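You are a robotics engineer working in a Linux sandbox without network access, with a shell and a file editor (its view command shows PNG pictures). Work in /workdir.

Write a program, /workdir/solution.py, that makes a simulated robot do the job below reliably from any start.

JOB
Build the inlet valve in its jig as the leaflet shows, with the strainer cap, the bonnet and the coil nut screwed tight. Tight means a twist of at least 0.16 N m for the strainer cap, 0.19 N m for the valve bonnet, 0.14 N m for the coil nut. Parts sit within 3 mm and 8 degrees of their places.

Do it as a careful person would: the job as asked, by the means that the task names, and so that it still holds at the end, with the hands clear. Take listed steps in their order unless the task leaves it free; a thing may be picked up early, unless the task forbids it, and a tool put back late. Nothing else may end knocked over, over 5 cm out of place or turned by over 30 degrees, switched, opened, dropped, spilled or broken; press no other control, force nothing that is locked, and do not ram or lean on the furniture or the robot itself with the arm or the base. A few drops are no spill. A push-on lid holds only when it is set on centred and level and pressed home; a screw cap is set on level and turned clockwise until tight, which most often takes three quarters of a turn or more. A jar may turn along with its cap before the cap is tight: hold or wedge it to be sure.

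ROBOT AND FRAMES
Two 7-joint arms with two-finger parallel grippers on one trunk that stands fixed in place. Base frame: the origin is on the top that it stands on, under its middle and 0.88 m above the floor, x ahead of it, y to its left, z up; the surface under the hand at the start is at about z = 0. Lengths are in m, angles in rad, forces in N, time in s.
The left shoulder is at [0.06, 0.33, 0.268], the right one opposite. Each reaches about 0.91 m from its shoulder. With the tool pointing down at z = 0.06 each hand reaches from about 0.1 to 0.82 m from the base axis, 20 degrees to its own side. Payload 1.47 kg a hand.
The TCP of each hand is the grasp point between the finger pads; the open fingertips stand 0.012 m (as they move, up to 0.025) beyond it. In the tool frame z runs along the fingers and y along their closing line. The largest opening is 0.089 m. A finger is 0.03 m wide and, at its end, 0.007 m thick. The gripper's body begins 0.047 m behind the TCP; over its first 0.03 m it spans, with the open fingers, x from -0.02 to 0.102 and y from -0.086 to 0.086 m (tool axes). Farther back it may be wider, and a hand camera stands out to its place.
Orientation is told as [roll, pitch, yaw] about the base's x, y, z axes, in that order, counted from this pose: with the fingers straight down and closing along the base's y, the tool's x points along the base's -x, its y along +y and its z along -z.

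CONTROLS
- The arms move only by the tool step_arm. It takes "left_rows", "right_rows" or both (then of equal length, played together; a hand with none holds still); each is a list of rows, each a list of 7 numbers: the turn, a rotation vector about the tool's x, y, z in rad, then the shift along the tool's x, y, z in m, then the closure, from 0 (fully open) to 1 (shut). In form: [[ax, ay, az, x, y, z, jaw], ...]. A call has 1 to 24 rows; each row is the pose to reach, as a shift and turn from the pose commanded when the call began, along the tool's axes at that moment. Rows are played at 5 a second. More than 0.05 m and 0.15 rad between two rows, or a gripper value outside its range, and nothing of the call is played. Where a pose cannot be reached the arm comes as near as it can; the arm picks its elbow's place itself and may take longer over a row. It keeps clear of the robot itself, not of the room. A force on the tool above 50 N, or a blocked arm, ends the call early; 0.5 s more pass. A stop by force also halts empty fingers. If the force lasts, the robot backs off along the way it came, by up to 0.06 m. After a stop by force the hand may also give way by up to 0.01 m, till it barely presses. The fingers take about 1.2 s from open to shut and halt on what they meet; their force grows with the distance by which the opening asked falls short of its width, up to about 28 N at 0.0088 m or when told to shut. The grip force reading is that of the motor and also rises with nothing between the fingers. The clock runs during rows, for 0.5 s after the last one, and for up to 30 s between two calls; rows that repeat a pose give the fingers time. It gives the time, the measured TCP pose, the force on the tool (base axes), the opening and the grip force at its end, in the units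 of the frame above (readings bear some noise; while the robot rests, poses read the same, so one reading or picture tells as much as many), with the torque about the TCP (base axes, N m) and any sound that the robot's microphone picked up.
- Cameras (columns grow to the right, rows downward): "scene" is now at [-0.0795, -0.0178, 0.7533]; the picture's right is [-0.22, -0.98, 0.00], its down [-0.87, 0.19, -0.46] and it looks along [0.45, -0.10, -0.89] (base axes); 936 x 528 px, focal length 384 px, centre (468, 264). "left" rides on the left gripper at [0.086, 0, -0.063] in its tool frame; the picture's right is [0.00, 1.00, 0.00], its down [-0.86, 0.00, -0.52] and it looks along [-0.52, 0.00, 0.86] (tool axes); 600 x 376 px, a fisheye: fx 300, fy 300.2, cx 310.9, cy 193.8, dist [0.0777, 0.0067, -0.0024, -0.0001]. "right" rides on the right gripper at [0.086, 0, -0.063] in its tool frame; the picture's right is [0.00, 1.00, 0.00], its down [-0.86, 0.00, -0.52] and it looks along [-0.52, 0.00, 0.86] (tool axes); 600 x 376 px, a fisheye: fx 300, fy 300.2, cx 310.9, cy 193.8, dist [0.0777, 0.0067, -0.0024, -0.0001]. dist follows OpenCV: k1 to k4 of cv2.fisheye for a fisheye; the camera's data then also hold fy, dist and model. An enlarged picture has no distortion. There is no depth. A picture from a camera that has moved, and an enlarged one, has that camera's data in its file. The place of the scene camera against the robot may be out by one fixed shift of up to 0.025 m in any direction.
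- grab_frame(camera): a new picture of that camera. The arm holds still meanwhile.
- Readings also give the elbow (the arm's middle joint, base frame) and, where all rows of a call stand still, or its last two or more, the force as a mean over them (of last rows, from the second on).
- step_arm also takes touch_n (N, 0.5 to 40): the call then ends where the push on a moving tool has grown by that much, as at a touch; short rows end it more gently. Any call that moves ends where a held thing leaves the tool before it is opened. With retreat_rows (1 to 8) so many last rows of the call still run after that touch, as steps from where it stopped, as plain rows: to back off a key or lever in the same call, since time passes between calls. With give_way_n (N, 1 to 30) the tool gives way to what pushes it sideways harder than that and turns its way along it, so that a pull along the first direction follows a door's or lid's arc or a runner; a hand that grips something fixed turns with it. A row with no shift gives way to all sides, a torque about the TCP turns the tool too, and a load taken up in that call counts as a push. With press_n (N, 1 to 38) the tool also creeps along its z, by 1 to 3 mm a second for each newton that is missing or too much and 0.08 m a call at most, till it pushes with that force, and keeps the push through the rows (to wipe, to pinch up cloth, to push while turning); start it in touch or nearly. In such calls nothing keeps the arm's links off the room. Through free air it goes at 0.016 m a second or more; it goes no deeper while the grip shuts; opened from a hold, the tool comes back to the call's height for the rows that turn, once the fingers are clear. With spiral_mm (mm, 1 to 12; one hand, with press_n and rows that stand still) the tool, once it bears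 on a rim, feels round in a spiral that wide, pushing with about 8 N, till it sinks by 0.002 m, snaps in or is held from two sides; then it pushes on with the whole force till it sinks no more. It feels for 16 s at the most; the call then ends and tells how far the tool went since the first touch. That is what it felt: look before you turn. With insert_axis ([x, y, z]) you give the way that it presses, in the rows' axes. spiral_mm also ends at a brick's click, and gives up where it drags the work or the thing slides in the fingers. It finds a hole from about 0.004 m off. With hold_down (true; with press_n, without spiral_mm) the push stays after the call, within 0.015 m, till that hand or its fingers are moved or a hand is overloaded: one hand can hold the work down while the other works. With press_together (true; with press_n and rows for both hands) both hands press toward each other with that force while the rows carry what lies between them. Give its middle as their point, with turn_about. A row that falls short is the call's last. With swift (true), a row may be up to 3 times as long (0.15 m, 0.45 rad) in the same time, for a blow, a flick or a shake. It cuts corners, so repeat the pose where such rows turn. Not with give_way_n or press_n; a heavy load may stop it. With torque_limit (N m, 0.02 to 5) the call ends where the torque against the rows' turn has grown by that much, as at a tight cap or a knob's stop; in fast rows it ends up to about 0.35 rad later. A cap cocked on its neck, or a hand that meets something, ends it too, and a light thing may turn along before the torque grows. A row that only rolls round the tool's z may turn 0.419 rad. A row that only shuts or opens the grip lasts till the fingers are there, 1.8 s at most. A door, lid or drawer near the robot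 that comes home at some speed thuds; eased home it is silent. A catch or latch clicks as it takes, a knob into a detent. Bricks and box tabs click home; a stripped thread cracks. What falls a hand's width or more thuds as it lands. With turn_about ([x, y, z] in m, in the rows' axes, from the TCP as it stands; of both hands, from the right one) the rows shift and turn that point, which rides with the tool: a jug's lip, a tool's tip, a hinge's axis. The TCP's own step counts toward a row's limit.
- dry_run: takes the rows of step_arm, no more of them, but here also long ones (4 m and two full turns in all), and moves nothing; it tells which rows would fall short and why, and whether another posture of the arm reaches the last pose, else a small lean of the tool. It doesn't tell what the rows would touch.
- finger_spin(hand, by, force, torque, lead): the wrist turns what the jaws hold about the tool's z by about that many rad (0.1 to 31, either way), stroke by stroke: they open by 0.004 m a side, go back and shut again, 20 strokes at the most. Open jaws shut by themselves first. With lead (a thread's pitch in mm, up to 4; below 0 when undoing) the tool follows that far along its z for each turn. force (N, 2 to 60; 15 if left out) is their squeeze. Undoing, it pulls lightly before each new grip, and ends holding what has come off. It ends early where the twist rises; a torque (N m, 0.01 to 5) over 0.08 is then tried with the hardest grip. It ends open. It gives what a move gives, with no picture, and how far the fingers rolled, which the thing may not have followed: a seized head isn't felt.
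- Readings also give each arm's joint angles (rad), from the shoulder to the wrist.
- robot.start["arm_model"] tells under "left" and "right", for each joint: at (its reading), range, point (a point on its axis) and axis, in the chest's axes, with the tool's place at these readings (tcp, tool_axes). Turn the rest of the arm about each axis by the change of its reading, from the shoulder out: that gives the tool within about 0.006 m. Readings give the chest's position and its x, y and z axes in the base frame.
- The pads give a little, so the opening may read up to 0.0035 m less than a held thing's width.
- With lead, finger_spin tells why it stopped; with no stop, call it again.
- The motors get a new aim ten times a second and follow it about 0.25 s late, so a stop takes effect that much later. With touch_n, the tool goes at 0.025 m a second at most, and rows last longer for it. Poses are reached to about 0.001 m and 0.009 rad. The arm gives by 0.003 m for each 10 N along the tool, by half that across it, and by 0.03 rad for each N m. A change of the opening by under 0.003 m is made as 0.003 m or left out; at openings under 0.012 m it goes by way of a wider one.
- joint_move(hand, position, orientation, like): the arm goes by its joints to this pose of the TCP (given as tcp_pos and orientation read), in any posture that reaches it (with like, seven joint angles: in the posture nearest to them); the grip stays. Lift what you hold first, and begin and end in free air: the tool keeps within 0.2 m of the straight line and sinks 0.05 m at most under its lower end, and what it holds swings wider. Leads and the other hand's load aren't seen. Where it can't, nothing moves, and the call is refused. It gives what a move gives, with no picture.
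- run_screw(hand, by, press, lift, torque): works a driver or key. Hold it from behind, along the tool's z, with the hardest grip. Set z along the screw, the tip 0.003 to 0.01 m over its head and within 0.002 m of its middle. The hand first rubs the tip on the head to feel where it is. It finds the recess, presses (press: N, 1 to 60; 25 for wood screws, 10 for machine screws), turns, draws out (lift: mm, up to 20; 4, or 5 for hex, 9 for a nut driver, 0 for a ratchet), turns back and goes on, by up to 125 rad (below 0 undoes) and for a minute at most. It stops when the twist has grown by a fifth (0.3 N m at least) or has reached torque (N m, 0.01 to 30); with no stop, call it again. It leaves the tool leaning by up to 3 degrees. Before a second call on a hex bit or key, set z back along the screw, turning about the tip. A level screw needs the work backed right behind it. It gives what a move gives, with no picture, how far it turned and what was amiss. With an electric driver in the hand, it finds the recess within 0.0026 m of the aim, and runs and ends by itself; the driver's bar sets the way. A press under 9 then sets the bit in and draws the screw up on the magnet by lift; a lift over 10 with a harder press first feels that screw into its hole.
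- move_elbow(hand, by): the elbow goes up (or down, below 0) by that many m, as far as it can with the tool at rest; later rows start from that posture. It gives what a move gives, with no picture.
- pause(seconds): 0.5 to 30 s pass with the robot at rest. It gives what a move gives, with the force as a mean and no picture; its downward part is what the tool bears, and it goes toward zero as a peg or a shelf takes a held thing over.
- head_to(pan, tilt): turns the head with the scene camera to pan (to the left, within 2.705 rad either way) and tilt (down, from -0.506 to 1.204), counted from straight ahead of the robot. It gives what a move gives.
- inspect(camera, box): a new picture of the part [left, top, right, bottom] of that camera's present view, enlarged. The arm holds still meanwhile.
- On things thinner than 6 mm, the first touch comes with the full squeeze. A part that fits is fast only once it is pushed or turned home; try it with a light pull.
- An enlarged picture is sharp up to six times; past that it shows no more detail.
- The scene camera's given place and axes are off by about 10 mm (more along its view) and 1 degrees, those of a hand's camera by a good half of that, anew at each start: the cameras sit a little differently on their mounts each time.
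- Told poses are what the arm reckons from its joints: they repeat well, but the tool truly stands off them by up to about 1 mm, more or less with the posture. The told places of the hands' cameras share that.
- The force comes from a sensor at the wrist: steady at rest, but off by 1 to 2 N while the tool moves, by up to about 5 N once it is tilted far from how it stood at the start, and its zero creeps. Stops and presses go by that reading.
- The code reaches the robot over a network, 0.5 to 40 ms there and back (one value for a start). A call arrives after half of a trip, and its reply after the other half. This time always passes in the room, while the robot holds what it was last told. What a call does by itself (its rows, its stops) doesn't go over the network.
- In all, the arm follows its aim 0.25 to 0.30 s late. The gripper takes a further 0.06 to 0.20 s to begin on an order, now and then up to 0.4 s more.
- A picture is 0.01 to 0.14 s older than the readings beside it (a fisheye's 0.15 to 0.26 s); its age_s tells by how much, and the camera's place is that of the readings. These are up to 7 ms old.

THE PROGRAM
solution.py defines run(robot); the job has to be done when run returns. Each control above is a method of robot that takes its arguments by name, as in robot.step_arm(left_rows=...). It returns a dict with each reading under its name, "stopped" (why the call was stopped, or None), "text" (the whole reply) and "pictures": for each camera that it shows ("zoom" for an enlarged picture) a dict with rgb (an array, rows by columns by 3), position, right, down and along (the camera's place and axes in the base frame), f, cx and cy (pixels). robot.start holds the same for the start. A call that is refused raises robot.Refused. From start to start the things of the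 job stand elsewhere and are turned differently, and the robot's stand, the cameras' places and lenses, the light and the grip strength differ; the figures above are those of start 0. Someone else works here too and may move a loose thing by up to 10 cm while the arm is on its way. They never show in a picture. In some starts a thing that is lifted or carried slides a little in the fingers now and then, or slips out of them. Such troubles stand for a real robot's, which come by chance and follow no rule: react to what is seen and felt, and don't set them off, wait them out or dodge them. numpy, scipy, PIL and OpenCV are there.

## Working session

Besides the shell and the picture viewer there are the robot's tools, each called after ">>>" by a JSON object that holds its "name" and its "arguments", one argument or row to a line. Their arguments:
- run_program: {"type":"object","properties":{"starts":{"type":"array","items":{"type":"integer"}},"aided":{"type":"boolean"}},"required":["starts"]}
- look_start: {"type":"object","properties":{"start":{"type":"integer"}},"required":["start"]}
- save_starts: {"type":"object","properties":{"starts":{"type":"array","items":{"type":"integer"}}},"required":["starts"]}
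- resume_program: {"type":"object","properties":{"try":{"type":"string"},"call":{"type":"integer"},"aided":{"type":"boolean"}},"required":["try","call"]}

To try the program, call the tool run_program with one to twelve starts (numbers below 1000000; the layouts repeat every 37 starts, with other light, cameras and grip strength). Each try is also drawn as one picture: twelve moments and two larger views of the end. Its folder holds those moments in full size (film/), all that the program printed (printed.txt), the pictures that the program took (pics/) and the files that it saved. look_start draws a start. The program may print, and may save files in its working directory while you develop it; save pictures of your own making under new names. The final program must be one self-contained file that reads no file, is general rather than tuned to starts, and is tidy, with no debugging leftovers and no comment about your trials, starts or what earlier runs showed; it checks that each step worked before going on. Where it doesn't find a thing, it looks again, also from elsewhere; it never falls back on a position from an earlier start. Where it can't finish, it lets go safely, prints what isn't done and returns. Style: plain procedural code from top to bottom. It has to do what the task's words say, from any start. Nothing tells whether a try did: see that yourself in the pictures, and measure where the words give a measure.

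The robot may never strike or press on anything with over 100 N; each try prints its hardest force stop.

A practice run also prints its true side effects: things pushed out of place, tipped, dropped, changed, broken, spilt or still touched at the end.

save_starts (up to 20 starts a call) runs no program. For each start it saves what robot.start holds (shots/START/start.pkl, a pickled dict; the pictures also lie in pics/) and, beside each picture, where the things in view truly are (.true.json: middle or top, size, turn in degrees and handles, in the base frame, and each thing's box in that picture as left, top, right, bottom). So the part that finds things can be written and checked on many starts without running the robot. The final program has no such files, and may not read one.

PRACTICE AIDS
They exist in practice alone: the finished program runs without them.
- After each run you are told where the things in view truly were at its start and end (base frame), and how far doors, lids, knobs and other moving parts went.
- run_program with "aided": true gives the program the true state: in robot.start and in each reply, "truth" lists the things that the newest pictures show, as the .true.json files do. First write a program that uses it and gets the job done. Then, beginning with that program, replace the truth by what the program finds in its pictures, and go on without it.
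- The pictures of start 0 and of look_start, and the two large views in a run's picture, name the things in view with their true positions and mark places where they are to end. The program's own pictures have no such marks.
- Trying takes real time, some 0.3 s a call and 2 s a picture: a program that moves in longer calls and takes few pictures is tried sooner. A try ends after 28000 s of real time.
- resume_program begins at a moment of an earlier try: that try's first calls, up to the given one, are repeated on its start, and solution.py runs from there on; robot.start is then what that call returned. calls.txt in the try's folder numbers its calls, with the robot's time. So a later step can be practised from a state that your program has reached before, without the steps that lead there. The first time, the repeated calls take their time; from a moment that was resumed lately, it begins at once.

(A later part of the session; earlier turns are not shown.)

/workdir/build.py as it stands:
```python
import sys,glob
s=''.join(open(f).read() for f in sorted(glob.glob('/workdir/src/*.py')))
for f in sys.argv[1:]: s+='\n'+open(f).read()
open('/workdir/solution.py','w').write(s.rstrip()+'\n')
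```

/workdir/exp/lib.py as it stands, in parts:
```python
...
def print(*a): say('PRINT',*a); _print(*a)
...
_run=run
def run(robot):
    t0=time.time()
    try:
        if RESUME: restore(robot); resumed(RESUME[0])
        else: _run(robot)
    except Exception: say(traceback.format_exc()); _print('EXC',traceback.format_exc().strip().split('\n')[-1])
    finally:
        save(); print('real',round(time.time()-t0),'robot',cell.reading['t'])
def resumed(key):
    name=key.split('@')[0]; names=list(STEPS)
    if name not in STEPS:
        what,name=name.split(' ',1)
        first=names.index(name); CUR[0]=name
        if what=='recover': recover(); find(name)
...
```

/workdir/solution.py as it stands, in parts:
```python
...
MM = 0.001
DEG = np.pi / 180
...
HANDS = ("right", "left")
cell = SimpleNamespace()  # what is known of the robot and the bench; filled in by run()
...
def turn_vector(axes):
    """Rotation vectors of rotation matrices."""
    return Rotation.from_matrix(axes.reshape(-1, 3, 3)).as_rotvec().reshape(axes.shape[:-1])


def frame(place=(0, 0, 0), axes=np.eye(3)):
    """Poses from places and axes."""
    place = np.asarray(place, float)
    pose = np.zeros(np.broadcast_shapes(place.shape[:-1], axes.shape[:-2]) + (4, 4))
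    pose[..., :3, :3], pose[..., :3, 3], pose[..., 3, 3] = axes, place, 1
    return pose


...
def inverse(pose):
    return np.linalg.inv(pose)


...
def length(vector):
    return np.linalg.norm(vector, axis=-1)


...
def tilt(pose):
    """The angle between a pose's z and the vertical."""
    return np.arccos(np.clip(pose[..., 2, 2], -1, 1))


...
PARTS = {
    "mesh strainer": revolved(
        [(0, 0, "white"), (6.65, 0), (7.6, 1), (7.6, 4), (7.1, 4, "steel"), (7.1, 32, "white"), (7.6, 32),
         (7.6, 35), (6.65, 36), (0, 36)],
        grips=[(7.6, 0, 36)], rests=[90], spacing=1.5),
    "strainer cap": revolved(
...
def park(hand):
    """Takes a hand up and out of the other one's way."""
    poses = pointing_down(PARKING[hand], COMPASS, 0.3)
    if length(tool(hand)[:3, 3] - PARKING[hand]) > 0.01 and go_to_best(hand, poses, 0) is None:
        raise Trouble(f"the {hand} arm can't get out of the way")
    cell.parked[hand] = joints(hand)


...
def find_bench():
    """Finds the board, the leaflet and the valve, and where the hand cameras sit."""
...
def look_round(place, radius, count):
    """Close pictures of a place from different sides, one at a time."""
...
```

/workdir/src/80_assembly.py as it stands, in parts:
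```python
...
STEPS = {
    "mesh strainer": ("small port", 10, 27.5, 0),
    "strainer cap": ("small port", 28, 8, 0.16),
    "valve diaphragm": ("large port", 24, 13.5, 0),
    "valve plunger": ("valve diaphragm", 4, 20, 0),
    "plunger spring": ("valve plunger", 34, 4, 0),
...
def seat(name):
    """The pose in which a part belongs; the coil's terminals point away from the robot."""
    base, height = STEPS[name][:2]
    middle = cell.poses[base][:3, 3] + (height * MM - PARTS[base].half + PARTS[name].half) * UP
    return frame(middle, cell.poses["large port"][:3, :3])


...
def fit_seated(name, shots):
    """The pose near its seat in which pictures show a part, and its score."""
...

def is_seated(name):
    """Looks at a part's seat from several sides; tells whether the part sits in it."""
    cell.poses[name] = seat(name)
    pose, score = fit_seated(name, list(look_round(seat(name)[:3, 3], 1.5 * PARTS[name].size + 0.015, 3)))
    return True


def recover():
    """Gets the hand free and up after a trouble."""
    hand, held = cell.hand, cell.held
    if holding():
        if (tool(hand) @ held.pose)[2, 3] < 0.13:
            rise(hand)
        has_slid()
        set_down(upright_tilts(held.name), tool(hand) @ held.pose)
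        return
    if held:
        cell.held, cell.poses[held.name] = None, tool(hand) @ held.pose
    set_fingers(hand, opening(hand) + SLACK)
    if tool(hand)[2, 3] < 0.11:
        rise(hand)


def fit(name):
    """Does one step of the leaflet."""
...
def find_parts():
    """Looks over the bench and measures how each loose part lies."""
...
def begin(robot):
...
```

View /workdir/start0/pics/000_scene.png

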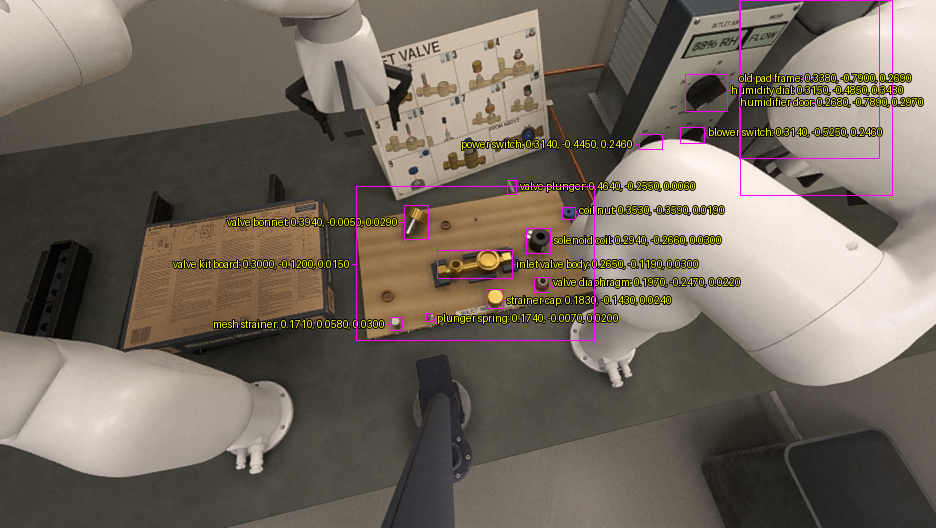

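```bash
cd /workdir && python3 - <<'E'
s=open('src/80_assembly.py').read()
a=s.index('def is_seated(name):'); b=s.index('def recover():')
s=s[:a]+'''def is_seated(name):
    """Looks at a part's seat from several sides; tells whether the part sits in it."""
    part, goal = PARTS[name], seat(name)
    cell.poses[name] = goal
    pose, score = fit_seated(name, list(look_round(goal[:3, 3], 1.5 * part.size + 0.015, 3)))
    error = inverse(goal) @ pose
    swing = length(turn_vector(error[:3, :3])) if part.marks else tilt(error)
    seated = score > 0.6 and length(error[:3, 3]) < 2.5 * MM and swing < 6 * DEG
    cell.poses[name] = frame(np.r_[pose[:2, 3], goal[2, 3]], goal[:3, :3]) if seated else pose
    return seated


'''+s[b:]
a=s.index('def run(robot):')
s=s[:a]+'''def run(robot):
    begin(robot)
    try:
        find_bench()
        find_parts()
        for name in STEPS:
            fit(name)
    except (Trouble, robot.Refused) as trouble:
        print(f"Stopped: {trouble}. Not fitted: {', '.join(name for name in STEPS if name not in cell.fitted)}.")
        recover()
    for hand in HANDS:
        park(hand)
'''
open('src/80_assembly.py','w').write(s)
E
python3 build.py exp/lib.py && python3 -c "import ast;ast.parse(open('solution.py').read())"
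```

```text
(no output)
```

>>> {"name": "run_program", "arguments": {
  "starts": [1110,1111,1112,1113,1114,1115,1116,1118,1119,1121,1122,1124],
  "aided": true
}}

```text
start 1110: the program did not end by itself; ended at 128 s after 95 calls; force stops 0; side effects: none; picture: runs/024_start1110/film.png
truly, at the start (base frame, m): mesh strainer middle [0.171, 0.058, 0.03], turned -110.0 degrees; valve diaphragm middle [0.197, -0.247, 0.022], turned 102.0 degrees; valve plunger middle [0.464, -0.255, 0.006], turned -86.0 degrees; plunger spring middle [0.174, -0.007, 0.02], turned 120.0 degrees; solenoid coil middle [0.294, -0.266, 0.03], turned -44.0 degrees; strainer cap middle [0.183, -0.143, 0.024], turned 159.0 degrees; valve bonnet middle [0.394, -0.005, 0.029], turned 140.0 degrees; coil nut middle [0.353, -0.359, 0.019], turned -169.0 degrees; power switch middle [0.314, -0.445, 0.246], turned to 0.0 degrees (shut 0.0, open 70.0); humidity dial middle [0.315, -0.485, 0.348], turned to 0.0 degrees (shut 0.0, open 270.0); blower switch middle [0.314, -0.525, 0.246], turned to 0.0 degrees (shut 0.0, open 70.0); valve leaflet middle [0.624, -0.166, 0.133], turned -78.0 degrees; water valve lever middle [0.206, -0.475, 0.065], turned to 0.0 degrees (shut 0.0, open 90.0); inlet valve body middle [0.265, -0.119, 0.03], turned -90.0 degrees; valve kit board middle [0.3, -0.12, 0.015], turned -90.0 degrees; water panel carton middle [0.323, 0.338, 0.082], turned -90.0 degrees
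truly, at the end (base frame, m): mesh strainer middle [0.171, 0.058, 0.03], turned -110.0 degrees; valve diaphragm middle [0.197, -0.247, 0.022], turned 102.0 degrees; valve plunger middle [0.464, -0.255, 0.006], turned -86.0 degrees; plunger spring middle [0.174, -0.007, 0.02], turned 120.0 degrees; solenoid coil middle [0.294, -0.266, 0.03], turned -44.0 degrees; strainer cap middle [0.183, -0.143, 0.024], turned 159.0 degrees; valve bonnet middle [0.394, -0.005, 0.029], turned 140.0 degrees; coil nut middle [0.353, -0.359, 0.019], turned -169.0 degrees; inlet valve body middle [0.265, -0.119, 0.03], turned -90.0 degrees; valve kit board middle [0.3, -0.12, 0.015], turned -90.0 degrees; water valve lever middle [0.206, -0.475, 0.065], turned to 0.0 degrees (shut 0.0, open 90.0); water panel carton middle [0.323, 0.338, 0.082], turned -90.0 degrees; blower switch middle [0.314, -0.525, 0.246], turned to 0.0 degrees (shut 0.0, open 70.0); new pad frame middle [0.392, 0.421, 0.029], turned -92.0 degrees; humidity dial middle [0.315, -0.485, 0.348], turned to 0.0 degrees (shut 0.0, open 270.0); valve leaflet middle [0.624, -0.166, 0.133], turned -78.0 degrees
truly, parts that move: power switch turns from 0 (shut) to 70 (open) degrees: 0 at the start, 0 to 0 on the way, 0 at the end; humidity dial turns from 0 (shut) to 270 (open) degrees: 0 at the start, 0 to 0 on the way, 0 at the end; blower switch turns from 0 (shut) to 70 (open) degrees: 0 at the start, 0 to 0 on the way, 0 at the end; water valve lever turns from 0 (shut) to 90 (open) degrees: 0 at the start, 0 to 0 on the way, 0 at the end

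start 1111: the program ran to its end; ended at 620 s after 307 calls; force stops 0; side effects: none; picture: runs/024_start1111/film.png
truly, at the start (base frame, m): mesh strainer middle [0.351, 0.009, 0.03], turned 7.0 degrees; valve diaphragm middle [0.291, -0.276, 0.022], turned 14.0 degrees; valve plunger middle [0.311, 0.007, 0.033], turned 136.0 degrees; plunger spring middle [0.367, -0.043, 0.02], turned 66.0 degrees; solenoid coil middle [0.36, -0.345, 0.03], turned 47.0 degrees; strainer cap middle [0.241, 0.02, 0.024], turned -152.0 degrees; valve bonnet middle [0.445, -0.275, 0.023], turned -35.0 degrees; coil nut middle [0.281, -0.336, 0.019], turned -30.0 degrees; humidity dial middle [0.315, -0.485, 0.348], turned to 0.0 degrees (shut 0.0, open 270.0); power switch middle [0.314, -0.445, 0.246], turned to 0.0 degrees (shut 0.0, open 70.0); blower switch middle [0.314, -0.525, 0.246], turned to 0.0 degrees (shut 0.0, open 70.0); valve leaflet middle [0.617, -0.076, 0.133], turned -94.0 degrees; valve kit board middle [0.3, -0.12, 0.015], turned -90.0 degrees; inlet valve body middle [0.265, -0.119, 0.03], turned -90.0 degrees; water valve lever middle [0.206, -0.475, 0.065], turned to 0.0 degrees (shut 0.0, open 90.0); water panel carton middle [0.323, 0.338, 0.082], turned -90.0 degrees
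truly, at the end (base frame, m): mesh strainer middle [0.371, 0.04, 0.03], turned -5.0 degrees; valve diaphragm middle [0.291, -0.276, 0.022], turned 14.0 degrees; valve plunger middle [0.311, 0.007, 0.033], turned 136.0 degrees; plunger spring middle [0.367, -0.043, 0.02], turned 66.0 degrees; solenoid coil middle [0.37, -0.316, 0.03], turned 46.0 degrees; strainer cap middle [0.241, 0.02, 0.024], turned -152.0 degrees; valve bonnet middle [0.445, -0.275, 0.023], turned -35.0 degrees; coil nut middle [0.281, -0.336, 0.019], turned -30.0 degrees; water panel carton middle [0.323, 0.338, 0.082], turned -90.0 degrees; humidity dial middle [0.315, -0.485, 0.348], turned to 0.0 degrees (shut 0.0, open 270.0); new pad frame middle [0.392, 0.421, 0.029], turned -92.0 degrees; power switch middle [0.314, -0.445, 0.246], turned to 0.0 degrees (shut 0.0, open 70.0); blower switch middle [0.314, -0.525, 0.246], turned to 0.0 degrees (shut 0.0, open 70.0)
truly, parts that move: humidity dial turns from 0 (shut) to 270 (open) degrees: 0 at the start, 0 to 0 on the way, 0 at the end; power switch turns from 0 (shut) to 70 (open) degrees: 0 at the start, 0 to 0 on the way, 0 at the end; blower switch turns from 0 (shut) to 70 (open) degrees: 0 at the start, 0 to 0 on the way, 0 at the end; water valve lever turns from 0 (shut) to 90 (open) degrees: 0 at the start, 0 to 0 on the way, 0 at the end
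mesh strainer: the right arm finds no clear way to the valve
mesh strainer: the right arm finds no clear way to the valve
mesh strainer: the right arm finds no clear way to the valve
mesh strainer: the right arm finds no clear way to the valve
mesh strainer: the right arm finds no clear way to the valve
mesh strainer: the right arm finds no clear way to the valve
Stopped: the mesh strainer doesn't go in. Not fitted: mesh strainer, strainer cap, valve diaphragm, valve plunger, plunger spring, valve bonnet, solenoid coil, coil nut.
real 901 robot 620.4

start 1112: the program did not end by itself; ended at 126 s after 93 calls; force stops 0; side effects: none; picture: runs/024_start1112/film.png
truly, at the start (base frame, m): mesh strainer middle [0.352, 0.091, 0.03], turned 136.0 degrees; valve diaphragm middle [0.354, -0.151, 0.022], turned -43.0 degrees; valve plunger middle [0.204, -0.039, 0.033], turned 57.0 degrees; plunger spring middle [0.285, -0.266, 0.02], turned 63.0 degrees; solenoid coil middle [0.384, -0.359, 0.03], turned -142.0 degrees; strainer cap middle [0.266, 0.117, 0.024], turned 102.0 degrees; valve bonnet middle [0.205, -0.344, 0.029], turned -161.0 degrees; coil nut middle [0.282, -0.009, 0.019], turned -149.0 degrees; power switch middle [0.314, -0.445, 0.246], turned to 0.0 degrees (shut 0.0, open 70.0); blower switch middle [0.314, -0.525, 0.246], turned to 0.0 degrees (shut 0.0, open 70.0); water valve lever middle [0.206, -0.475, 0.065], turned to 0.0 degrees (shut 0.0, open 90.0); inlet valve body middle [0.265, -0.119, 0.03], turned -90.0 degrees; valve kit board middle [0.3, -0.12, 0.015], turned -90.0 degrees; valve leaflet middle [0.622, -0.021, 0.133], turned -87.0 degrees; humidifier door middle [0.268, -0.789, 0.297], turned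 to 0.1 degrees (shut 0.0, open 112.0); scaly water panel middle [0.338, -0.79, 0.274], turned -90.0 degrees
truly, at the end (base frame, m): mesh strainer middle [0.352, 0.091, 0.03], turned 136.0 degrees; valve diaphragm middle [0.354, -0.151, 0.022], turned -43.0 degrees; valve plunger middle [0.204, -0.039, 0.033], turned 57.0 degrees; plunger spring middle [0.285, -0.266, 0.02], turned 63.0 degrees; solenoid coil middle [0.384, -0.359, 0.03], turned -142.0 degrees; strainer cap middle [0.266, 0.117, 0.024], turned 102.0 degrees; valve bonnet middle [0.205, -0.344, 0.029], turned -161.0 degrees; coil nut middle [0.282, -0.009, 0.019], turned -149.0 degrees; valve kit board middle [0.3, -0.12, 0.015], turned -90.0 degrees; inlet valve body middle [0.265, -0.119, 0.03], turned -90.0 degrees; valve leaflet middle [0.622, -0.021, 0.133], turned -87.0 degrees; water panel carton middle [0.323, 0.338, 0.082], turned -90.0 degrees; power switch middle [0.314, -0.445, 0.246], turned to 0.0 degrees (shut 0.0, open 70.0); water valve lever middle [0.206, -0.475, 0.065], turned to 0.0 degrees (shut 0.0, open 90.0); new pad frame middle [0.392, 0.421, 0.029], turned -92.0 degrees; blower switch middle [0.314, -0.525, 0.246], turned to 0.0 degrees (shut 0.0, open 70.0)
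truly, parts that move: power switch turns from 0 (shut) to 70 (open) degrees: 0 at the start, 0 to 0 on the way, 0 at the end; blower switch turns from 0 (shut) to 70 (open) degrees: 0 at the start, 0 to 0 on the way, 0 at the end; water valve lever turns from 0 (shut) to 90 (open) degrees: 0 at the start, 0 to 0 on the way, 0 at the end; humidifier door turns from 0 (shut) to 112 (open) degrees: 0.1 at the start, 0.1 to 0.1 on the way, 0.1 at the end

start 1113: the program ran to its end; ended at 566 s after 271 calls; force stops 0; side effects: none; picture: runs/024_start1113/film.png
truly, at the start (base frame, m): mesh strainer middle [0.386, 0.001, 0.03], turned 30.0 degrees; valve diaphragm middle [0.196, -0.194, 0.022], turned -115.0 degrees; valve plunger middle [0.241, 0.015, 0.033], turned 0.0 degrees; plunger spring middle [0.283, 0.038, 0.02], turned -53.0 degrees; solenoid coil middle [0.292, -0.287, 0.03], turned 178.0 degrees; strainer cap middle [0.334, 0.118, 0.024], turned -106.0 degrees; valve bonnet middle [0.401, -0.188, 0.029], turned -20.0 degrees; coil nut middle [0.149, -0.113, 0.01], turned 77.0 degrees; power switch middle [0.314, -0.445, 0.246], turned to 0.0 degrees (shut 0.0, open 70.0); humidity dial middle [0.315, -0.485, 0.348], turned to 0.0 degrees (shut 0.0, open 270.0); blower switch middle [0.314, -0.525, 0.246], turned to 0.0 degrees (shut 0.0, open 70.0); valve leaflet middle [0.59, -0.097, 0.133], turned -84.0 degrees; inlet valve body middle [0.265, -0.119, 0.03], turned -90.0 degrees; valve kit board middle [0.3, -0.12, 0.015], turned -90.0 degrees; water panel carton middle [0.323, 0.338, 0.082], turned -90.0 degrees; water valve lever middle [0.206, -0.475, 0.065], turned to 0.0 degrees (shut 0.0, open 90.0)
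truly, at the end (base frame, m): mesh strainer middle [0.368, -0.001, 0.03], turned 11.0 degrees; valve diaphragm middle [0.196, -0.194, 0.022], turned -115.0 degrees; valve plunger middle [0.241, 0.015, 0.033], turned 0.0 degrees; plunger spring middle [0.283, 0.038, 0.02], turned -53.0 degrees; solenoid coil middle [0.292, -0.287, 0.03], turned 178.0 degrees; strainer cap middle [0.334, 0.118, 0.024], turned -106.0 degrees; valve bonnet middle [0.4, -0.19, 0.029], turned -38.0 degrees; coil nut middle [0.149, -0.113, 0.01], turned 77.0 degrees; water panel carton middle [0.323, 0.338, 0.082], turned -90.0 degrees; humidity dial middle [0.315, -0.485, 0.348], turned to 0.0 degrees (shut 0.0, open 270.0); new pad frame middle [0.392, 0.421, 0.029], turned -92.0 degrees; power switch middle [0.314, -0.445, 0.246], turned to 0.0 degrees (shut 0.0, open 70.0); blower switch middle [0.314, -0.525, 0.246], turned to 0.0 degrees (shut 0.0, open 70.0)
truly, parts that move: power switch turns from 0 (shut) to 70 (open) degrees: 0 at the start, 0 to 0 on the way, 0 at the end; humidity dial turns from 0 (shut) to 270 (open) degrees: 0 at the start, 0 to 0 on the way, 0 at the end; blower switch turns from 0 (shut) to 70 (open) degrees: 0 at the start, 0 to 0 on the way, 0 at the end; water valve lever turns from 0 (shut) to 90 (open) degrees: 0 at the start, 0 to 0 on the way, 0 at the end
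mesh strainer: the right arm finds no clear way to the valve
mesh strainer: the right arm finds no clear way to the valve
mesh strainer: the right arm finds no clear way to the valve
mesh strainer: the right arm finds no clear way to the valve
mesh strainer: the right arm finds no clear way to the valve
mesh strainer: the mesh strainer has slipped out of the fingers
Stopped: the mesh strainer doesn't go in. Not fitted: mesh strainer, strainer cap, valve diaphragm, valve plunger, plunger spring, valve bonnet, solenoid coil, coil nut.
real 873 robot 566.2

start 1114: the program ran to its end; ended at 558 s after 336 calls; force stops 0; side effects: none; picture: runs/024_start1114/film.png
truly, at the start (base frame, m): mesh strainer middle [0.203, -0.103, 0.03], turned 96.0 degrees; valve diaphragm middle [0.114, -0.167, 0.012], turned -175.0 degrees; valve plunger middle [0.286, 0.04, 0.033], turned -141.0 degrees; plunger spring middle [0.236, 0.018, 0.02], turned -52.0 degrees; solenoid coil middle [0.4, -0.205, 0.03], turned 156.0 degrees; strainer cap middle [0.196, -0.212, 0.024], turned 121.0 degrees; valve bonnet middle [0.096, -0.062, 0.017], turned 132.0 degrees; coil nut middle [0.202, -0.357, 0.019], turned 122.0 degrees; humidity dial middle [0.315, -0.485, 0.348], turned to 0.0 degrees (shut 0.0, open 270.0); power switch middle [0.314, -0.445, 0.246], turned to 0.0 degrees (shut 0.0, open 70.0); blower switch middle [0.314, -0.525, 0.246], turned to 0.0 degrees (shut 0.0, open 70.0); inlet valve body middle [0.265, -0.119, 0.03], turned -90.0 degrees; valve kit board middle [0.3, -0.12, 0.015], turned -90.0 degrees; valve leaflet middle [0.621, -0.133, 0.133], turned -103.0 degrees; water valve lever middle [0.206, -0.475, 0.065], turned to 0.0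 degrees (shut 0.0, open 90.0); water panel carton middle [0.323, 0.338, 0.082], turned -90.0 degrees
truly, at the end (base frame, m): mesh strainer middle [0.195, -0.08, 0.03], turned 106.0 degrees; valve diaphragm middle [0.114, -0.167, 0.012], turned -175.0 degrees; valve plunger middle [0.286, 0.04, 0.033], turned -141.0 degrees; plunger spring middle [0.236, 0.018, 0.02], turned -52.0 degrees; solenoid coil middle [0.4, -0.205, 0.03], turned 156.0 degrees; strainer cap middle [0.196, -0.212, 0.024], turned 121.0 degrees; valve bonnet middle [0.096, -0.062, 0.017], turned 132.0 degrees; coil nut middle [0.202, -0.357, 0.019], turned 122.0 degrees; water panel carton middle [0.323, 0.338, 0.082], turned -90.0 degrees; humidity dial middle [0.315, -0.485, 0.348], turned to 0.0 degrees (shut 0.0, open 270.0); new pad frame middle [0.392, 0.421, 0.029], turned -92.0 degrees; power switch middle [0.314, -0.445, 0.246], turned to 0.0 degrees (shut 0.0, open 70.0); blower switch middle [0.314, -0.525, 0.246], turned to 0.0 degrees (shut 0.0, open 70.0)
truly, parts that move: humidity dial turns from 0 (shut) to 270 (open) degrees: 0 at the start, 0 to 0 on the way, 0 at the end; power switch turns from 0 (shut) to 70 (open) degrees: 0 at the start, 0 to 0 on the way, 0 at the end; blower switch turns from 0 (shut) to 70 (open) degrees: 0 at the start, 0 to 0 on the way, 0 at the end; water valve lever turns from 0 (shut) to 90 (open) degrees: 0 at the start, 0 to 0 on the way, 0 at the end
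mesh strainer: the left arm finds no clear way to the valve
mesh strainer: the left arm finds no clear way to the valve
mesh strainer: the left arm finds no clear way to the valve
mesh strainer: the left arm finds no clear way to the valve
mesh strainer: the left arm finds no clear way to the valve
mesh strainer: the left arm finds no clear way to the valve
Stopped: the mesh strainer doesn't go in. Not fitted: mesh strainer, strainer cap, valve diaphragm, valve plunger, plunger spring, valve bonnet, solenoid coil, coil nut.
real 848 robot 558.1

start 1115: the program did not end by itself; ended at 300 s after 131 calls; force stops 0; side effects: none; picture: runs/024_start1115/film.png
truly, at the start (base frame, m): mesh strainer middle [0.318, -0.2, 0.03], turned 105.0 degrees; valve diaphragm middle [0.426, -0.164, 0.022], turned 32.0 degrees; valve plunger middle [0.173, -0.233, 0.033], turned 14.0 degrees; plunger spring middle [0.433, -0.084, 0.02], turned -136.0 degrees; solenoid coil middle [0.344, -0.344, 0.03], turned 139.0 degrees; strainer cap middle [0.308, 0.01, 0.024], turned 126.0 degrees; valve bonnet middle [0.209, -0.087, 0.029], turned 62.0 degrees; coil nut middle [0.42, -0.244, 0.019], turned 20.0 degrees; power switch middle [0.314, -0.445, 0.246], turned to 0.0 degrees (shut 0.0, open 70.0); blower switch middle [0.314, -0.525, 0.246], turned to 0.0 degrees (shut 0.0, open 70.0); water valve lever middle [0.206, -0.475, 0.065], turned to 0.0 degrees (shut 0.0, open 90.0); valve leaflet middle [0.593, -0.06, 0.133], turned -84.0 degrees; inlet valve body middle [0.265, -0.119, 0.03], turned -90.0 degrees; valve kit board middle [0.3, -0.12, 0.015], turned -90.0 degrees; humidifier door middle [0.268, -0.788, 0.297], turned to 0.1 degrees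 (shut 0.0, open 112.0); scaly water panel middle [0.338, -0.79, 0.274], turned -90.0 degrees
truly, at the end (base frame, m): mesh strainer middle [0.318, -0.2, 0.03], turned 105.0 degrees; valve diaphragm middle [0.426, -0.164, 0.022], turned 32.0 degrees; valve plunger middle [0.173, -0.233, 0.033], turned 14.0 degrees; plunger spring middle [0.433, -0.084, 0.02], turned -136.0 degrees; solenoid coil middle [0.32, -0.261, 0.03], turned 139.0 degrees; strainer cap middle [0.308, 0.01, 0.024], turned 126.0 degrees; valve bonnet middle [0.207, -0.085, 0.029], turned 81.0 degrees; coil nut middle [0.42, -0.244, 0.019], turned 20.0 degrees; inlet valve body middle [0.265, -0.119, 0.03], turned -90.0 degrees; valve kit board middle [0.3, -0.12, 0.015], turned -90.0 degrees; water valve lever middle [0.206, -0.475, 0.065], turned to 0.0 degrees (shut 0.0, open 90.0); valve leaflet middle [0.593, -0.06, 0.133], turned -84.0 degrees; water panel carton middle [0.323, 0.338, 0.082], turned -90.0 degrees; new pad frame middle [0.392, 0.421, 0.029], turned -92.0 degrees
truly, parts that move: power switch turns from 0 (shut) to 70 (open) degrees: 0 at the start, 0 to 0 on the way, 0 at the end; blower switch turns from 0 (shut) to 70 (open) degrees: 0 at the start, 0 to 0 on the way, 0 at the end; water valve lever turns from 0 (shut) to 90 (open) degrees: 0 at the start, 0 to 0 on the way, 0 at the end; humidifier door turns from 0 (shut) to 112 (open) degrees: 0.1 at the start, 0.1 to 0.1 on the way, 0.1 at the end

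start 1116: the program did not end by itself; ended at 107 s after 83 calls; force stops 0; side effects: none; picture: runs/024_start1116/film.png
truly, at the start (base frame, m): mesh strainer middle [0.395, -0.007, 0.03], turned 51.0 degrees; valve diaphragm middle [0.433, -0.303, 0.022], turned -58.0 degrees; valve plunger middle [0.213, -0.023, 0.033], turned -100.0 degrees; plunger spring middle [0.451, -0.258, 0.008], turned -104.0 degrees; solenoid coil middle [0.165, -0.192, 0.03], turned -55.0 degrees; strainer cap middle [0.24, 0.116, 0.024], turned 92.0 degrees; valve bonnet middle [0.2, -0.305, 0.029], turned -64.0 degrees; coil nut middle [0.385, -0.166, 0.019], turned 110.0 degrees; power switch middle [0.314, -0.445, 0.246], turned to 0.0 degrees (shut 0.0, open 70.0); humidity dial middle [0.315, -0.485, 0.348], turned to 0.0 degrees (shut 0.0, open 270.0); blower switch middle [0.314, -0.525, 0.246], turned to 0.0 degrees (shut 0.0, open 70.0); valve leaflet middle [0.632, -0.153, 0.133], turned -100.0 degrees; water valve lever middle [0.206, -0.475, 0.065], turned to 0.0 degrees (shut 0.0, open 90.0); inlet valve body middle [0.265, -0.119, 0.03], turned -90.0 degrees; valve kit board middle [0.3, -0.12, 0.015], turned -90.0 degrees
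truly, at the end (base frame, m): mesh strainer middle [0.395, -0.007, 0.03], turned 51.0 degrees; valve diaphragm middle [0.433, -0.303, 0.022], turned -58.0 degrees; valve plunger middle [0.213, -0.023, 0.033], turned -100.0 degrees; plunger spring middle [0.451, -0.258, 0.008], turned -104.0 degrees; solenoid coil middle [0.165, -0.192, 0.03], turned -55.0 degrees; strainer cap middle [0.24, 0.116, 0.024], turned 92.0 degrees; valve bonnet middle [0.2, -0.305, 0.029], turned -64.0 degrees; coil nut middle [0.385, -0.166, 0.019], turned 110.0 degrees; valve leaflet middle [0.632, -0.153, 0.133], turned -100.0 degrees; valve kit board middle [0.3, -0.12, 0.015], turned -90.0 degrees; inlet valve body middle [0.265, -0.119, 0.03], turned -90.0 degrees; power switch middle [0.314, -0.445, 0.246], turned to 0.0 degrees (shut 0.0, open 70.0); water valve lever middle [0.206, -0.475, 0.065], turned to 0.0 degrees (shut 0.0, open 90.0); blower switch middle [0.314, -0.525, 0.246], turned to 0.0 degrees (shut 0.0, open 70.0); water panel carton middle [0.323, 0.338, 0.082], turned -90.0 degrees; humidity dial middle [0.315, -0.485, 0.348], turned to 0.0 degrees (shut 0.0, open 270.0)
truly, parts that move: power switch turns from 0 (shut) to 70 (open) degrees: 0 at the start, 0 to 0 on the way, 0 at the end; humidity dial turns from 0 (shut) to 270 (open) degrees: 0 at the start, 0 to 0 on the way, 0 at the end; blower switch turns from 0 (shut) to 70 (open) degrees: 0 at the start, 0 to 0 on the way, 0 at the end; water valve lever turns from 0 (shut) to 90 (open) degrees: 0 at the start, 0 to 0 on the way, 0 at the end

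start 1118: the program ran to its end; ended at 688 s after 345 calls; force stops 0; side effects: none; picture: runs/024_start1118/film.png
truly, at the start (base frame, m): mesh strainer middle [0.424, 0.06, 0.03], turned 155.0 degrees; valve diaphragm middle [0.219, -0.262, 0.022], turned -41.0 degrees; valve plunger middle [0.402, 0.024, 0.033], turned 157.0 degrees; plunger spring middle [0.319, -0.226, 0.02], turned -123.0 degrees; solenoid coil middle [0.455, -0.187, 0.025], turned 74.0 degrees; strainer cap middle [0.41, -0.253, 0.024], turned 158.0 degrees; valve bonnet middle [0.165, -0.08, 0.029], turned -94.0 degrees; coil nut middle [0.42, -0.345, 0.019], turned -163.0 degrees; power switch middle [0.314, -0.445, 0.246], turned to 0.0 degrees (shut 0.0, open 70.0); humidity dial middle [0.315, -0.485, 0.348], turned to 0.0 degrees (shut 0.0, open 270.0); blower switch middle [0.314, -0.525, 0.246], turned to 0.0 degrees (shut 0.0, open 70.0); valve leaflet middle [0.618, -0.165, 0.133], turned -87.0 degrees; inlet valve body middle [0.265, -0.119, 0.03], turned -90.0 degrees; valve kit board middle [0.3, -0.12, 0.015], turned -90.0 degrees; water panel carton middle [0.323, 0.338, 0.082], turned -90.0 degrees; water valve lever middle [0.206, -0.475, 0.065], turned to 0.0 degrees (shut 0.0, open 90.0)
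truly, at the end (base frame, m): mesh strainer middle [0.335, 0.041, 0.03], turned 144.0 degrees; valve diaphragm middle [0.215, -0.327, 0.022], turned -42.0 degrees; valve plunger middle [0.402, 0.024, 0.033], turned 157.0 degrees; plunger spring middle [0.319, -0.226, 0.02], turned -123.0 degrees; solenoid coil middle [0.455, -0.187, 0.025], turned 74.0 degrees; strainer cap middle [0.41, -0.253, 0.024], turned 158.0 degrees; valve bonnet middle [0.163, -0.08, 0.029], turned -113.0 degrees; coil nut middle [0.42, -0.345, 0.019], turned -163.0 degrees; water panel carton middle [0.323, 0.338, 0.082], turned -90.0 degrees; humidity dial middle [0.315, -0.485, 0.348], turned to 0.0 degrees (shut 0.0, open 270.0); new pad frame middle [0.392, 0.421, 0.029], turned -92.0 degrees; power switch middle [0.314, -0.445, 0.246], turned to 0.0 degrees (shut 0.0, open 70.0); blower switch middle [0.314, -0.525, 0.246], turned to 0.0 degrees (shut 0.0, open 70.0)
truly, parts that move: power switch turns from 0 (shut) to 70 (open) degrees: 0 at the start, 0 to 0 on the way, 0 at the end; humidity dial turns from 0 (shut) to 270 (open) degrees: 0 at the start, 0 to 0 on the way, 0 at the end; blower switch turns from 0 (shut) to 70 (open) degrees: 0 at the start, 0 to 0 on the way, 0 at the end; water valve lever turns from 0 (shut) to 90 (open) degrees: 0 at the start, 0 to 0 on the way, 0 at the end; humidifier door turns from 0 (shut) to 112 (open) degrees: 0.1 at the start, 0.1 to 0.1 on the way, 0.1 at the end
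mesh strainer: the left arm finds no clear way to the valve
mesh strainer: the left arm finds no clear way to the valve
mesh strainer: the left arm finds no clear way to the valve
mesh strainer: the left arm finds no clear way to the valve
mesh strainer: the left arm finds no clear way to the valve
mesh strainer: the left arm finds no clear way to the valve
Stopped: the mesh strainer doesn't go in. Not fitted: mesh strainer, strainer cap, valve diaphragm, valve plunger, plunger spring, valve bonnet, solenoid coil, coil nut.
real 993 robot 687.9

start 1119: the program ran to its end; ended at 90 s after 73 calls; force stops 0; side effects: none; picture: runs/024_start1119/film.png
truly, at the start (base frame, m): mesh strainer middle [0.312, 0.019, 0.03], turned -151.0 degrees; valve diaphragm middle [0.417, -0.008, 0.022], turned -66.0 degrees; valve plunger middle [0.215, -0.211, 0.033], turned 13.0 degrees; plunger spring middle [0.339, -0.25, 0.02], turned 66.0 degrees; solenoid coil middle [0.181, -0.082, 0.03], turned 137.0 degrees; strainer cap middle [0.346, -0.028, 0.024], turned 170.0 degrees; valve bonnet middle [0.453, -0.27, 0.024], turned 17.0 degrees; coil nut middle [0.186, -0.355, 0.019], turned 136.0 degrees; humidity dial middle [0.315, -0.485, 0.348], turned to 0.0 degrees (shut 0.0, open 270.0); blower switch middle [0.314, -0.525, 0.246], turned to 0.0 degrees (shut 0.0, open 70.0); humidifier door middle [0.268, -0.789, 0.297], turned to 0.1 degrees (shut 0.0, open 112.0); power switch middle [0.314, -0.445, 0.246], turned to 0.0 degrees (shut 0.0, open 70.0); scaly water panel middle [0.338, -0.79, 0.274], turned -90.0 degrees; old distribution tray middle [0.338, -0.79, 0.444], turned -90.0 degrees; valve leaflet middle [0.622, -0.151, 0.133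], turned -98.0 degrees; old pad frame middle [0.338, -0.79, 0.269], turned -90.0 degrees
truly, at the end (base frame, m): mesh strainer middle [0.312, 0.019, 0.03], turned -151.0 degrees; valve diaphragm middle [0.417, -0.008, 0.022], turned -66.0 degrees; valve plunger middle [0.215, -0.211, 0.033], turned 13.0 degrees; plunger spring middle [0.339, -0.25, 0.02], turned 66.0 degrees; solenoid coil middle [0.181, -0.082, 0.03], turned 137.0 degrees; strainer cap middle [0.346, -0.028, 0.024], turned 170.0 degrees; valve bonnet middle [0.453, -0.27, 0.024], turned 17.0 degrees; coil nut middle [0.186, -0.355, 0.019], turned 136.0 degrees; water panel carton middle [0.323, 0.338, 0.082], turned -90.0 degrees; humidity dial middle [0.315, -0.485, 0.348], turned to 0.0 degrees (shut 0.0, open 270.0); new pad frame middle [0.392, 0.421, 0.029], turned -92.0 degrees; power switch middle [0.314, -0.445, 0.246], turned to 0.0 degrees (shut 0.0, open 70.0); blower switch middle [0.314, -0.525, 0.246], turned to 0.0 degrees (shut 0.0, open 70.0)
truly, parts that move: humidity dial turns from 0 (shut) to 270 (open) degrees: 0 at the start, 0 to 0 on the way, 0 at the end; blower switch turns from 0 (shut) to 70 (open) degrees: 0 at the start, 0 to 0 on the way, 0 at the end; humidifier door turns from 0 (shut) to 112 (open) degrees: 0.1 at the start, 0.1 to 0.1 on the way, 0.1 at the end; power switch turns from 0 (shut) to 70 (open) degrees: 0 at the start, 0 to 0 on the way, 0 at the end; water valve lever turns from 0 (shut) to 90 (open) degrees: 0 at the start, 0 to 0 on the way, 0 at the end
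Stopped: the left camera doesn't make out the valve's ports. Not fitted: mesh strainer, strainer cap, valve diaphragm, valve plunger, plunger spring, valve bonnet, solenoid coil, coil nut.
real 89 robot 90.4

start 1121: the program ran to its end; ended at 6 s after 6 calls; force stops 2, the hardest at 56 N; side effects: none; picture: runs/024_start1121/film.png
truly, at the start (base frame, m): mesh strainer middle [0.413, -0.132, 0.03], turned 98.0 degrees; valve diaphragm middle [0.422, 0.095, 0.022], turned 106.0 degrees; valve plunger middle [0.448, -0.053, 0.021], turned 99.0 degrees; plunger spring middle [0.3, -0.221, 0.02], turned -108.0 degrees; solenoid coil middle [0.362, -0.112, 0.03], turned -109.0 degrees; strainer cap middle [0.396, -0.198, 0.024], turned -27.0 degrees; valve bonnet middle [0.179, -0.053, 0.029], turned -174.0 degrees; coil nut middle [0.351, -0.009, 0.019], turned 64.0 degrees; power switch middle [0.314, -0.445, 0.246], turned to 0.0 degrees (shut 0.0, open 70.0); humidity dial middle [0.315, -0.485, 0.348], turned to 0.0 degrees (shut 0.0, open 270.0); blower switch middle [0.314, -0.525, 0.246], turned to 0.0 degrees (shut 0.0, open 70.0); water valve lever middle [0.206, -0.475, 0.065], turned to 0.0 degrees (shut 0.0, open 90.0); inlet valve body middle [0.265, -0.119, 0.03], turned -90.0 degrees; valve kit board middle [0.3, -0.12, 0.015], turned -90.0 degrees; valve leaflet middle [0.591, -0.049, 0.133], turned -85.0 degrees; water panel carton middle [0.323, 0.338, 0.082], turned -90.0 degrees
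truly, at the end (base frame, m): mesh strainer middle [0.413, -0.132, 0.03], turned 98.0 degrees; valve diaphragm middle [0.422, 0.095, 0.022], turned 106.0 degrees; valve plunger middle [0.448, -0.053, 0.021], turned 99.0 degrees; plunger spring middle [0.3, -0.221, 0.02], turned -108.0 degrees; solenoid coil middle [0.362, -0.112, 0.03], turned -109.0 degrees; strainer cap middle [0.396, -0.198, 0.024], turned -27.0 degrees; valve bonnet middle [0.179, -0.053, 0.029], turned -174.0 degrees; coil nut middle [0.351, -0.009, 0.019], turned 64.0 degrees; power switch middle [0.314, -0.445, 0.246], turned to 0.0 degrees (shut 0.0, open 70.0); humidity dial middle [0.315, -0.485, 0.348], turned to 0.0 degrees (shut 0.0, open 270.0); blower switch middle [0.314, -0.525, 0.246], turned to 0.0 degrees (shut 0.0, open 70.0); water valve lever middle [0.206, -0.475, 0.065], turned to 0.0 degrees (shut 0.0, open 90.0); inlet valve body middle [0.265, -0.119, 0.03], turned -90.0 degrees; valve kit board middle [0.3, -0.12, 0.015], turned -90.0 degrees; valve leaflet middle [0.591, -0.049, 0.133], turned -85.0 degrees
truly, parts that move: power switch turns from 0 (shut) to 70 (open) degrees: 0 at the start, 0 to 0 on the way, 0 at the end; humidity dial turns from 0 (shut) to 270 (open) degrees: 0 at the start, 0 to 0 on the way, 0 at the end; blower switch turns from 0 (shut) to 70 (open) degrees: 0 at the start, 0 to 0 on the way, 0 at the end; water valve lever turns from 0 (shut) to 90 (open) degrees: 0 at the start, 0 to 0 on the way, 0 at the end
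Stopped: stopped (right hand): the force on the tool passed its limit at 50 N (the readings are from after the stop); the commanded pose is now the measured one. Not fitted: mesh strainer, strainer cap, valve diaphragm, valve plunger, plunger spring, valve bonnet, solenoid coil, coil nut.
EXC <run_path>.Trouble: stopped (right hand): the force on the tool passed its limit at 56 N (the readings are from after the stop); the commanded pose is now the measured one
real 6 robot 6.3

start 1122: the program did not end by itself; ended at 203 s after 124 calls; force stops 0; side effects: none; picture: runs/024_start1122/film.png
truly, at the start (base frame, m): mesh strainer middle [0.174, 0.117, 0.03], turned 28.0 degrees; valve diaphragm middle [0.186, 0.02, 0.022], turned 129.0 degrees; valve plunger middle [0.202, -0.213, 0.033], turned 89.0 degrees; plunger spring middle [0.432, -0.177, 0.02], turned -100.0 degrees; solenoid coil middle [0.37, -0.348, 0.03], turned 146.0 degrees; strainer cap middle [0.344, 0.115, 0.024], turned -158.0 degrees; valve bonnet middle [0.413, 0.042, 0.029], turned -148.0 degrees; coil nut middle [0.338, -0.099, 0.019], turned 157.0 degrees; humidity dial middle [0.315, -0.485, 0.348], turned to 0.0 degrees (shut 0.0, open 270.0); power switch middle [0.314, -0.445, 0.246], turned to 0.0 degrees (shut 0.0, open 70.0); blower switch middle [0.314, -0.525, 0.246], turned to 0.0 degrees (shut 0.0, open 70.0); valve leaflet middle [0.613, -0.061, 0.133], turned -100.0 degrees; valve kit board middle [0.3, -0.12, 0.015], turned -90.0 degrees; inlet valve body middle [0.265, -0.119, 0.03], turned -90.0 degrees; water valve lever middle [0.206, -0.475, 0.065], turned to 0.0 degrees (shut 0.0, open 90.0); water panel carton middle [0.323, 0.338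, 0.082], turned -90.0 degrees
truly, at the end (base frame, m): mesh strainer middle [0.174, 0.117, 0.03], turned 28.0 degrees; valve diaphragm middle [0.186, 0.02, 0.022], turned 129.0 degrees; valve plunger middle [0.202, -0.213, 0.033], turned 89.0 degrees; plunger spring middle [0.432, -0.177, 0.02], turned -100.0 degrees; solenoid coil middle [0.37, -0.348, 0.03], turned 146.0 degrees; strainer cap middle [0.344, 0.115, 0.024], turned -158.0 degrees; valve bonnet middle [0.413, 0.042, 0.029], turned -148.0 degrees; coil nut middle [0.338, -0.099, 0.019], turned 157.0 degrees; water panel carton middle [0.323, 0.338, 0.082], turned -90.0 degrees; valve kit board middle [0.3, -0.12, 0.015], turned -90.0 degrees; inlet valve body middle [0.265, -0.119, 0.03], turned -90.0 degrees; valve leaflet middle [0.613, -0.061, 0.133], turned -100.0 degrees; new pad frame middle [0.392, 0.421, 0.029], turned -92.0 degrees
truly, parts that move: humidity dial turns from 0 (shut) to 270 (open) degrees: 0 at the start, 0 to 0 on the way, 0 at the end; power switch turns from 0 (shut) to 70 (open) degrees: 0 at the start, 0 to 0 on the way, 0 at the end; blower switch turns from 0 (shut) to 70 (open) degrees: 0 at the start, 0 to 0 on the way, 0 at the end; water valve lever turns from 0 (shut) to 90 (open) degrees: 0 at the start, 0 to 0 on the way, 0 at the end

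start 1124: the program did not end by itself; ended at 232 s after 139 calls; force stops 0; side effects: none; picture: runs/024_start1124/film.png
truly, at the start (base frame, m): mesh strainer middle [0.316, -0.153, 0.03], turned -123.0 degrees; valve diaphragm middle [0.148, 0.098, 0.016], turned -124.0 degrees; valve plunger middle [0.201, -0.12, 0.033], turned 52.0 degrees; plunger spring middle [0.289, 0.017, 0.02], turned -58.0 degrees; solenoid coil middle [0.173, -0.233, 0.03], turned -156.0 degrees; strainer cap middle [0.344, -0.055, 0.024], turned 165.0 degrees; valve bonnet middle [0.305, 0.083, 0.029], turned 169.0 degrees; coil nut middle [0.179, -0.029, 0.019], turned 93.0 degrees; power switch middle [0.314, -0.445, 0.246], turned to 0.0 degrees (shut 0.0, open 70.0); humidity dial middle [0.315, -0.485, 0.348], turned to 0.0 degrees (shut 0.0, open 270.0); valve leaflet middle [0.577, -0.136, 0.133], turned -94.0 degrees; blower switch middle [0.314, -0.525, 0.246], turned to 0.0 degrees (shut 0.0, open 70.0); valve kit board middle [0.3, -0.12, 0.015], turned -90.0 degrees; inlet valve body middle [0.265, -0.119, 0.03], turned -90.0 degrees; water valve lever middle [0.206, -0.475, 0.065], turned to 0.0 degrees (shut 0.0, open 90.0); water panel carton middle [0.323, 0.338, 0.082], turned -90.0 degrees
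truly, at the end (base frame, m): mesh strainer middle [0.316, -0.153, 0.03], turned -123.0 degrees; valve diaphragm middle [0.148, 0.098, 0.016], turned -124.0 degrees; valve plunger middle [0.201, -0.12, 0.033], turned 52.0 degrees; plunger spring middle [0.289, 0.017, 0.02], turned -58.0 degrees; solenoid coil middle [0.173, -0.233, 0.03], turned -156.0 degrees; strainer cap middle [0.344, -0.055, 0.024], turned 165.0 degrees; valve bonnet middle [0.305, 0.083, 0.029], turned 169.0 degrees; coil nut middle [0.179, -0.029, 0.019], turned 93.0 degrees; inlet valve body middle [0.265, -0.119, 0.03], turned -90.0 degrees; valve kit board middle [0.3, -0.12, 0.015], turned -90.0 degrees; water panel carton middle [0.323, 0.338, 0.082], turned -90.0 degrees; water valve lever middle [0.206, -0.475, 0.065], turned to 0.0 degrees (shut 0.0, open 90.0); valve leaflet middle [0.577, -0.136, 0.133], turned -94.0 degrees; new pad frame middle [0.392, 0.421, 0.029], turned -92.0 degrees
truly, parts that move: power switch turns from 0 (shut) to 70 (open) degrees: 0 at the start, 0 to 0 on the way, 0 at the end; humidity dial turns from 0 (shut) to 270 (open) degrees: 0 at the start, 0 to 0 on the way, 0 at the end; blower switch turns from 0 (shut) to 70 (open) degrees: 0 at the start, 0 to 0 on the way, 0 at the end; water valve lever turns from 0 (shut) to 90 (open) degrees: 0 at the start, 0 to 0 on the way, 0 at the end
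```

```bash
cd /workdir; for s in 1110 1112 1115 1116 1122 1124; do echo == $s; ls runs/024_start$s; cat runs/024_start$s/printed.txt | tail -5; tail -3 runs/024_start$s/calls.txt; done; free -m; nproc; cat /sys/fs/cgroup/memory.max /sys/fs/cgroup/memory.peak /sys/fs/cgroup/memory.events 2>/dev/null
```

```text
== 1110
calls.txt
film
film.png
pics
printed.txt
solution.py
93 120.1 s joint_move
94 128.3 s pause
95 128.3 s inspect
== 1112
calls.txt
film
film.png
pics
printed.txt
solution.py
91 124.8 s joint_move
92 125.8 s pause
93 125.8 s inspect
== 1115
calls.txt
film
film.png
pics
printed.txt
solution.py
129 298.9 s joint_move
130 300.1 s pause
131 300.3 s inspect
== 1116
calls.txt
film
film.png
pics
printed.txt
solution.py
81 99.3 s pause
82 99.3 s inspect
83 106.8 s joint_move
== 1122
calls.txt
film
film.png
pics
printed.txt
solution.py
122 202.3 s joint_move
123 203.3 s pause
124 203.3 s inspect
== 1124
calls.txt
film
film.png
pics
printed.txt
solution.py
137 230.9 s joint_move
138 231.9 s pause
139 232.0 s inspect
               total        used        free      shared  buff/cache   available
Mem:            3984         347        3572          13         285        3637
Swap:              0           0           0
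2
```

```bash
cd /workdir && cat runs/024_start1121/log.txt | cut -c1-400; cat runs/024_start1121/calls.txt; cat runs/024_start1119/log.txt | cut -c1-300
```

```text
[   4.1]     joint_move {} -> stopped (right hand): the force on the tool passed its limit at 50 N (the readings are from after the stop); the commanded pose is now the measured one {'stops so far': '1, the hardest at 50 N'} xyz [ 421.7 -342.3  303.6] F [2.7, -0.5, -0.5] T [0.08, 0.18, 0.22] w 88.8
[   4.1] PRINT Stopped: stopped (right hand): the force on the tool passed its limit at 50 N (the readings are from after the stop); the commanded pose is now the measured one. Not fitted: mesh strainer, strainer cap, valve diaphragm, valve plunger, plunger spring, valve bonnet, solenoid coil, coil nut.
[   5.3]     step_arm {} -> None {'stops so far': '1, the hardest at 50 N'} xyz [329.  -71.2 463.6] F [-0.7, 0.5, 0.0] T [-0.03, -0.09, 0.06] w 88.8
[   6.3]     joint_move {} -> stopped (right hand): the force on the tool passed its limit at 56 N (the readings are from after the stop); the commanded pose is now the measured one {'stops so far': '2, the hardest at 56 N'} xyz [ 428.4 -348.4  328.4] F [0.0, 0.7, -0.2] T [-0.11, 0.0, 0.0] w 76.8
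[   6.3] Traceback (most recent call last):
  File "solution.py", line 1675, in run
    else: _run(robot)
          ~~~~^^^^^^^
  File "solution.py", line 1585, in run
    park(hand)
    ~~~~^^^^^^
  File "solution.py", line 597, in park
    if length(tool(hand)[:3, 3] - PARKING[hand]) > 0.01 and go_to_best(hand, poses, 0) is None:
                                                            ~~~~~~~~~~^^^^^^^^^^^^^^^^
  File "solution.py", line 589, in go_to_best
    if travel(hand, poses[best], angles[best]):
       ~~~~~~^^^^^^^^^^^^^^^^^^^^^^^^^^^^^^^^^
  File "solution.py", line 579, in travel
    raise Trouble(reply["stopped"])
<run_path>.Trouble: stopped (right hand): the force on the tool passed its limit at 56 N (the readings are from after the stop); the commanded pose is now the measured one

1 1.6 s joint_move
2 2.6 s pause
3 2.6 s inspect
4 4.1 s joint_move
5 5.3 s step_arm
6 6.3 s joint_move
[  84.2] PRINT Stopped: the left camera doesn't make out the valve's ports. Not fitted: mesh strainer, strainer cap, valve diaphragm, valve plunger, plunger spring, valve bonnet, solenoid coil, coil nut.
```

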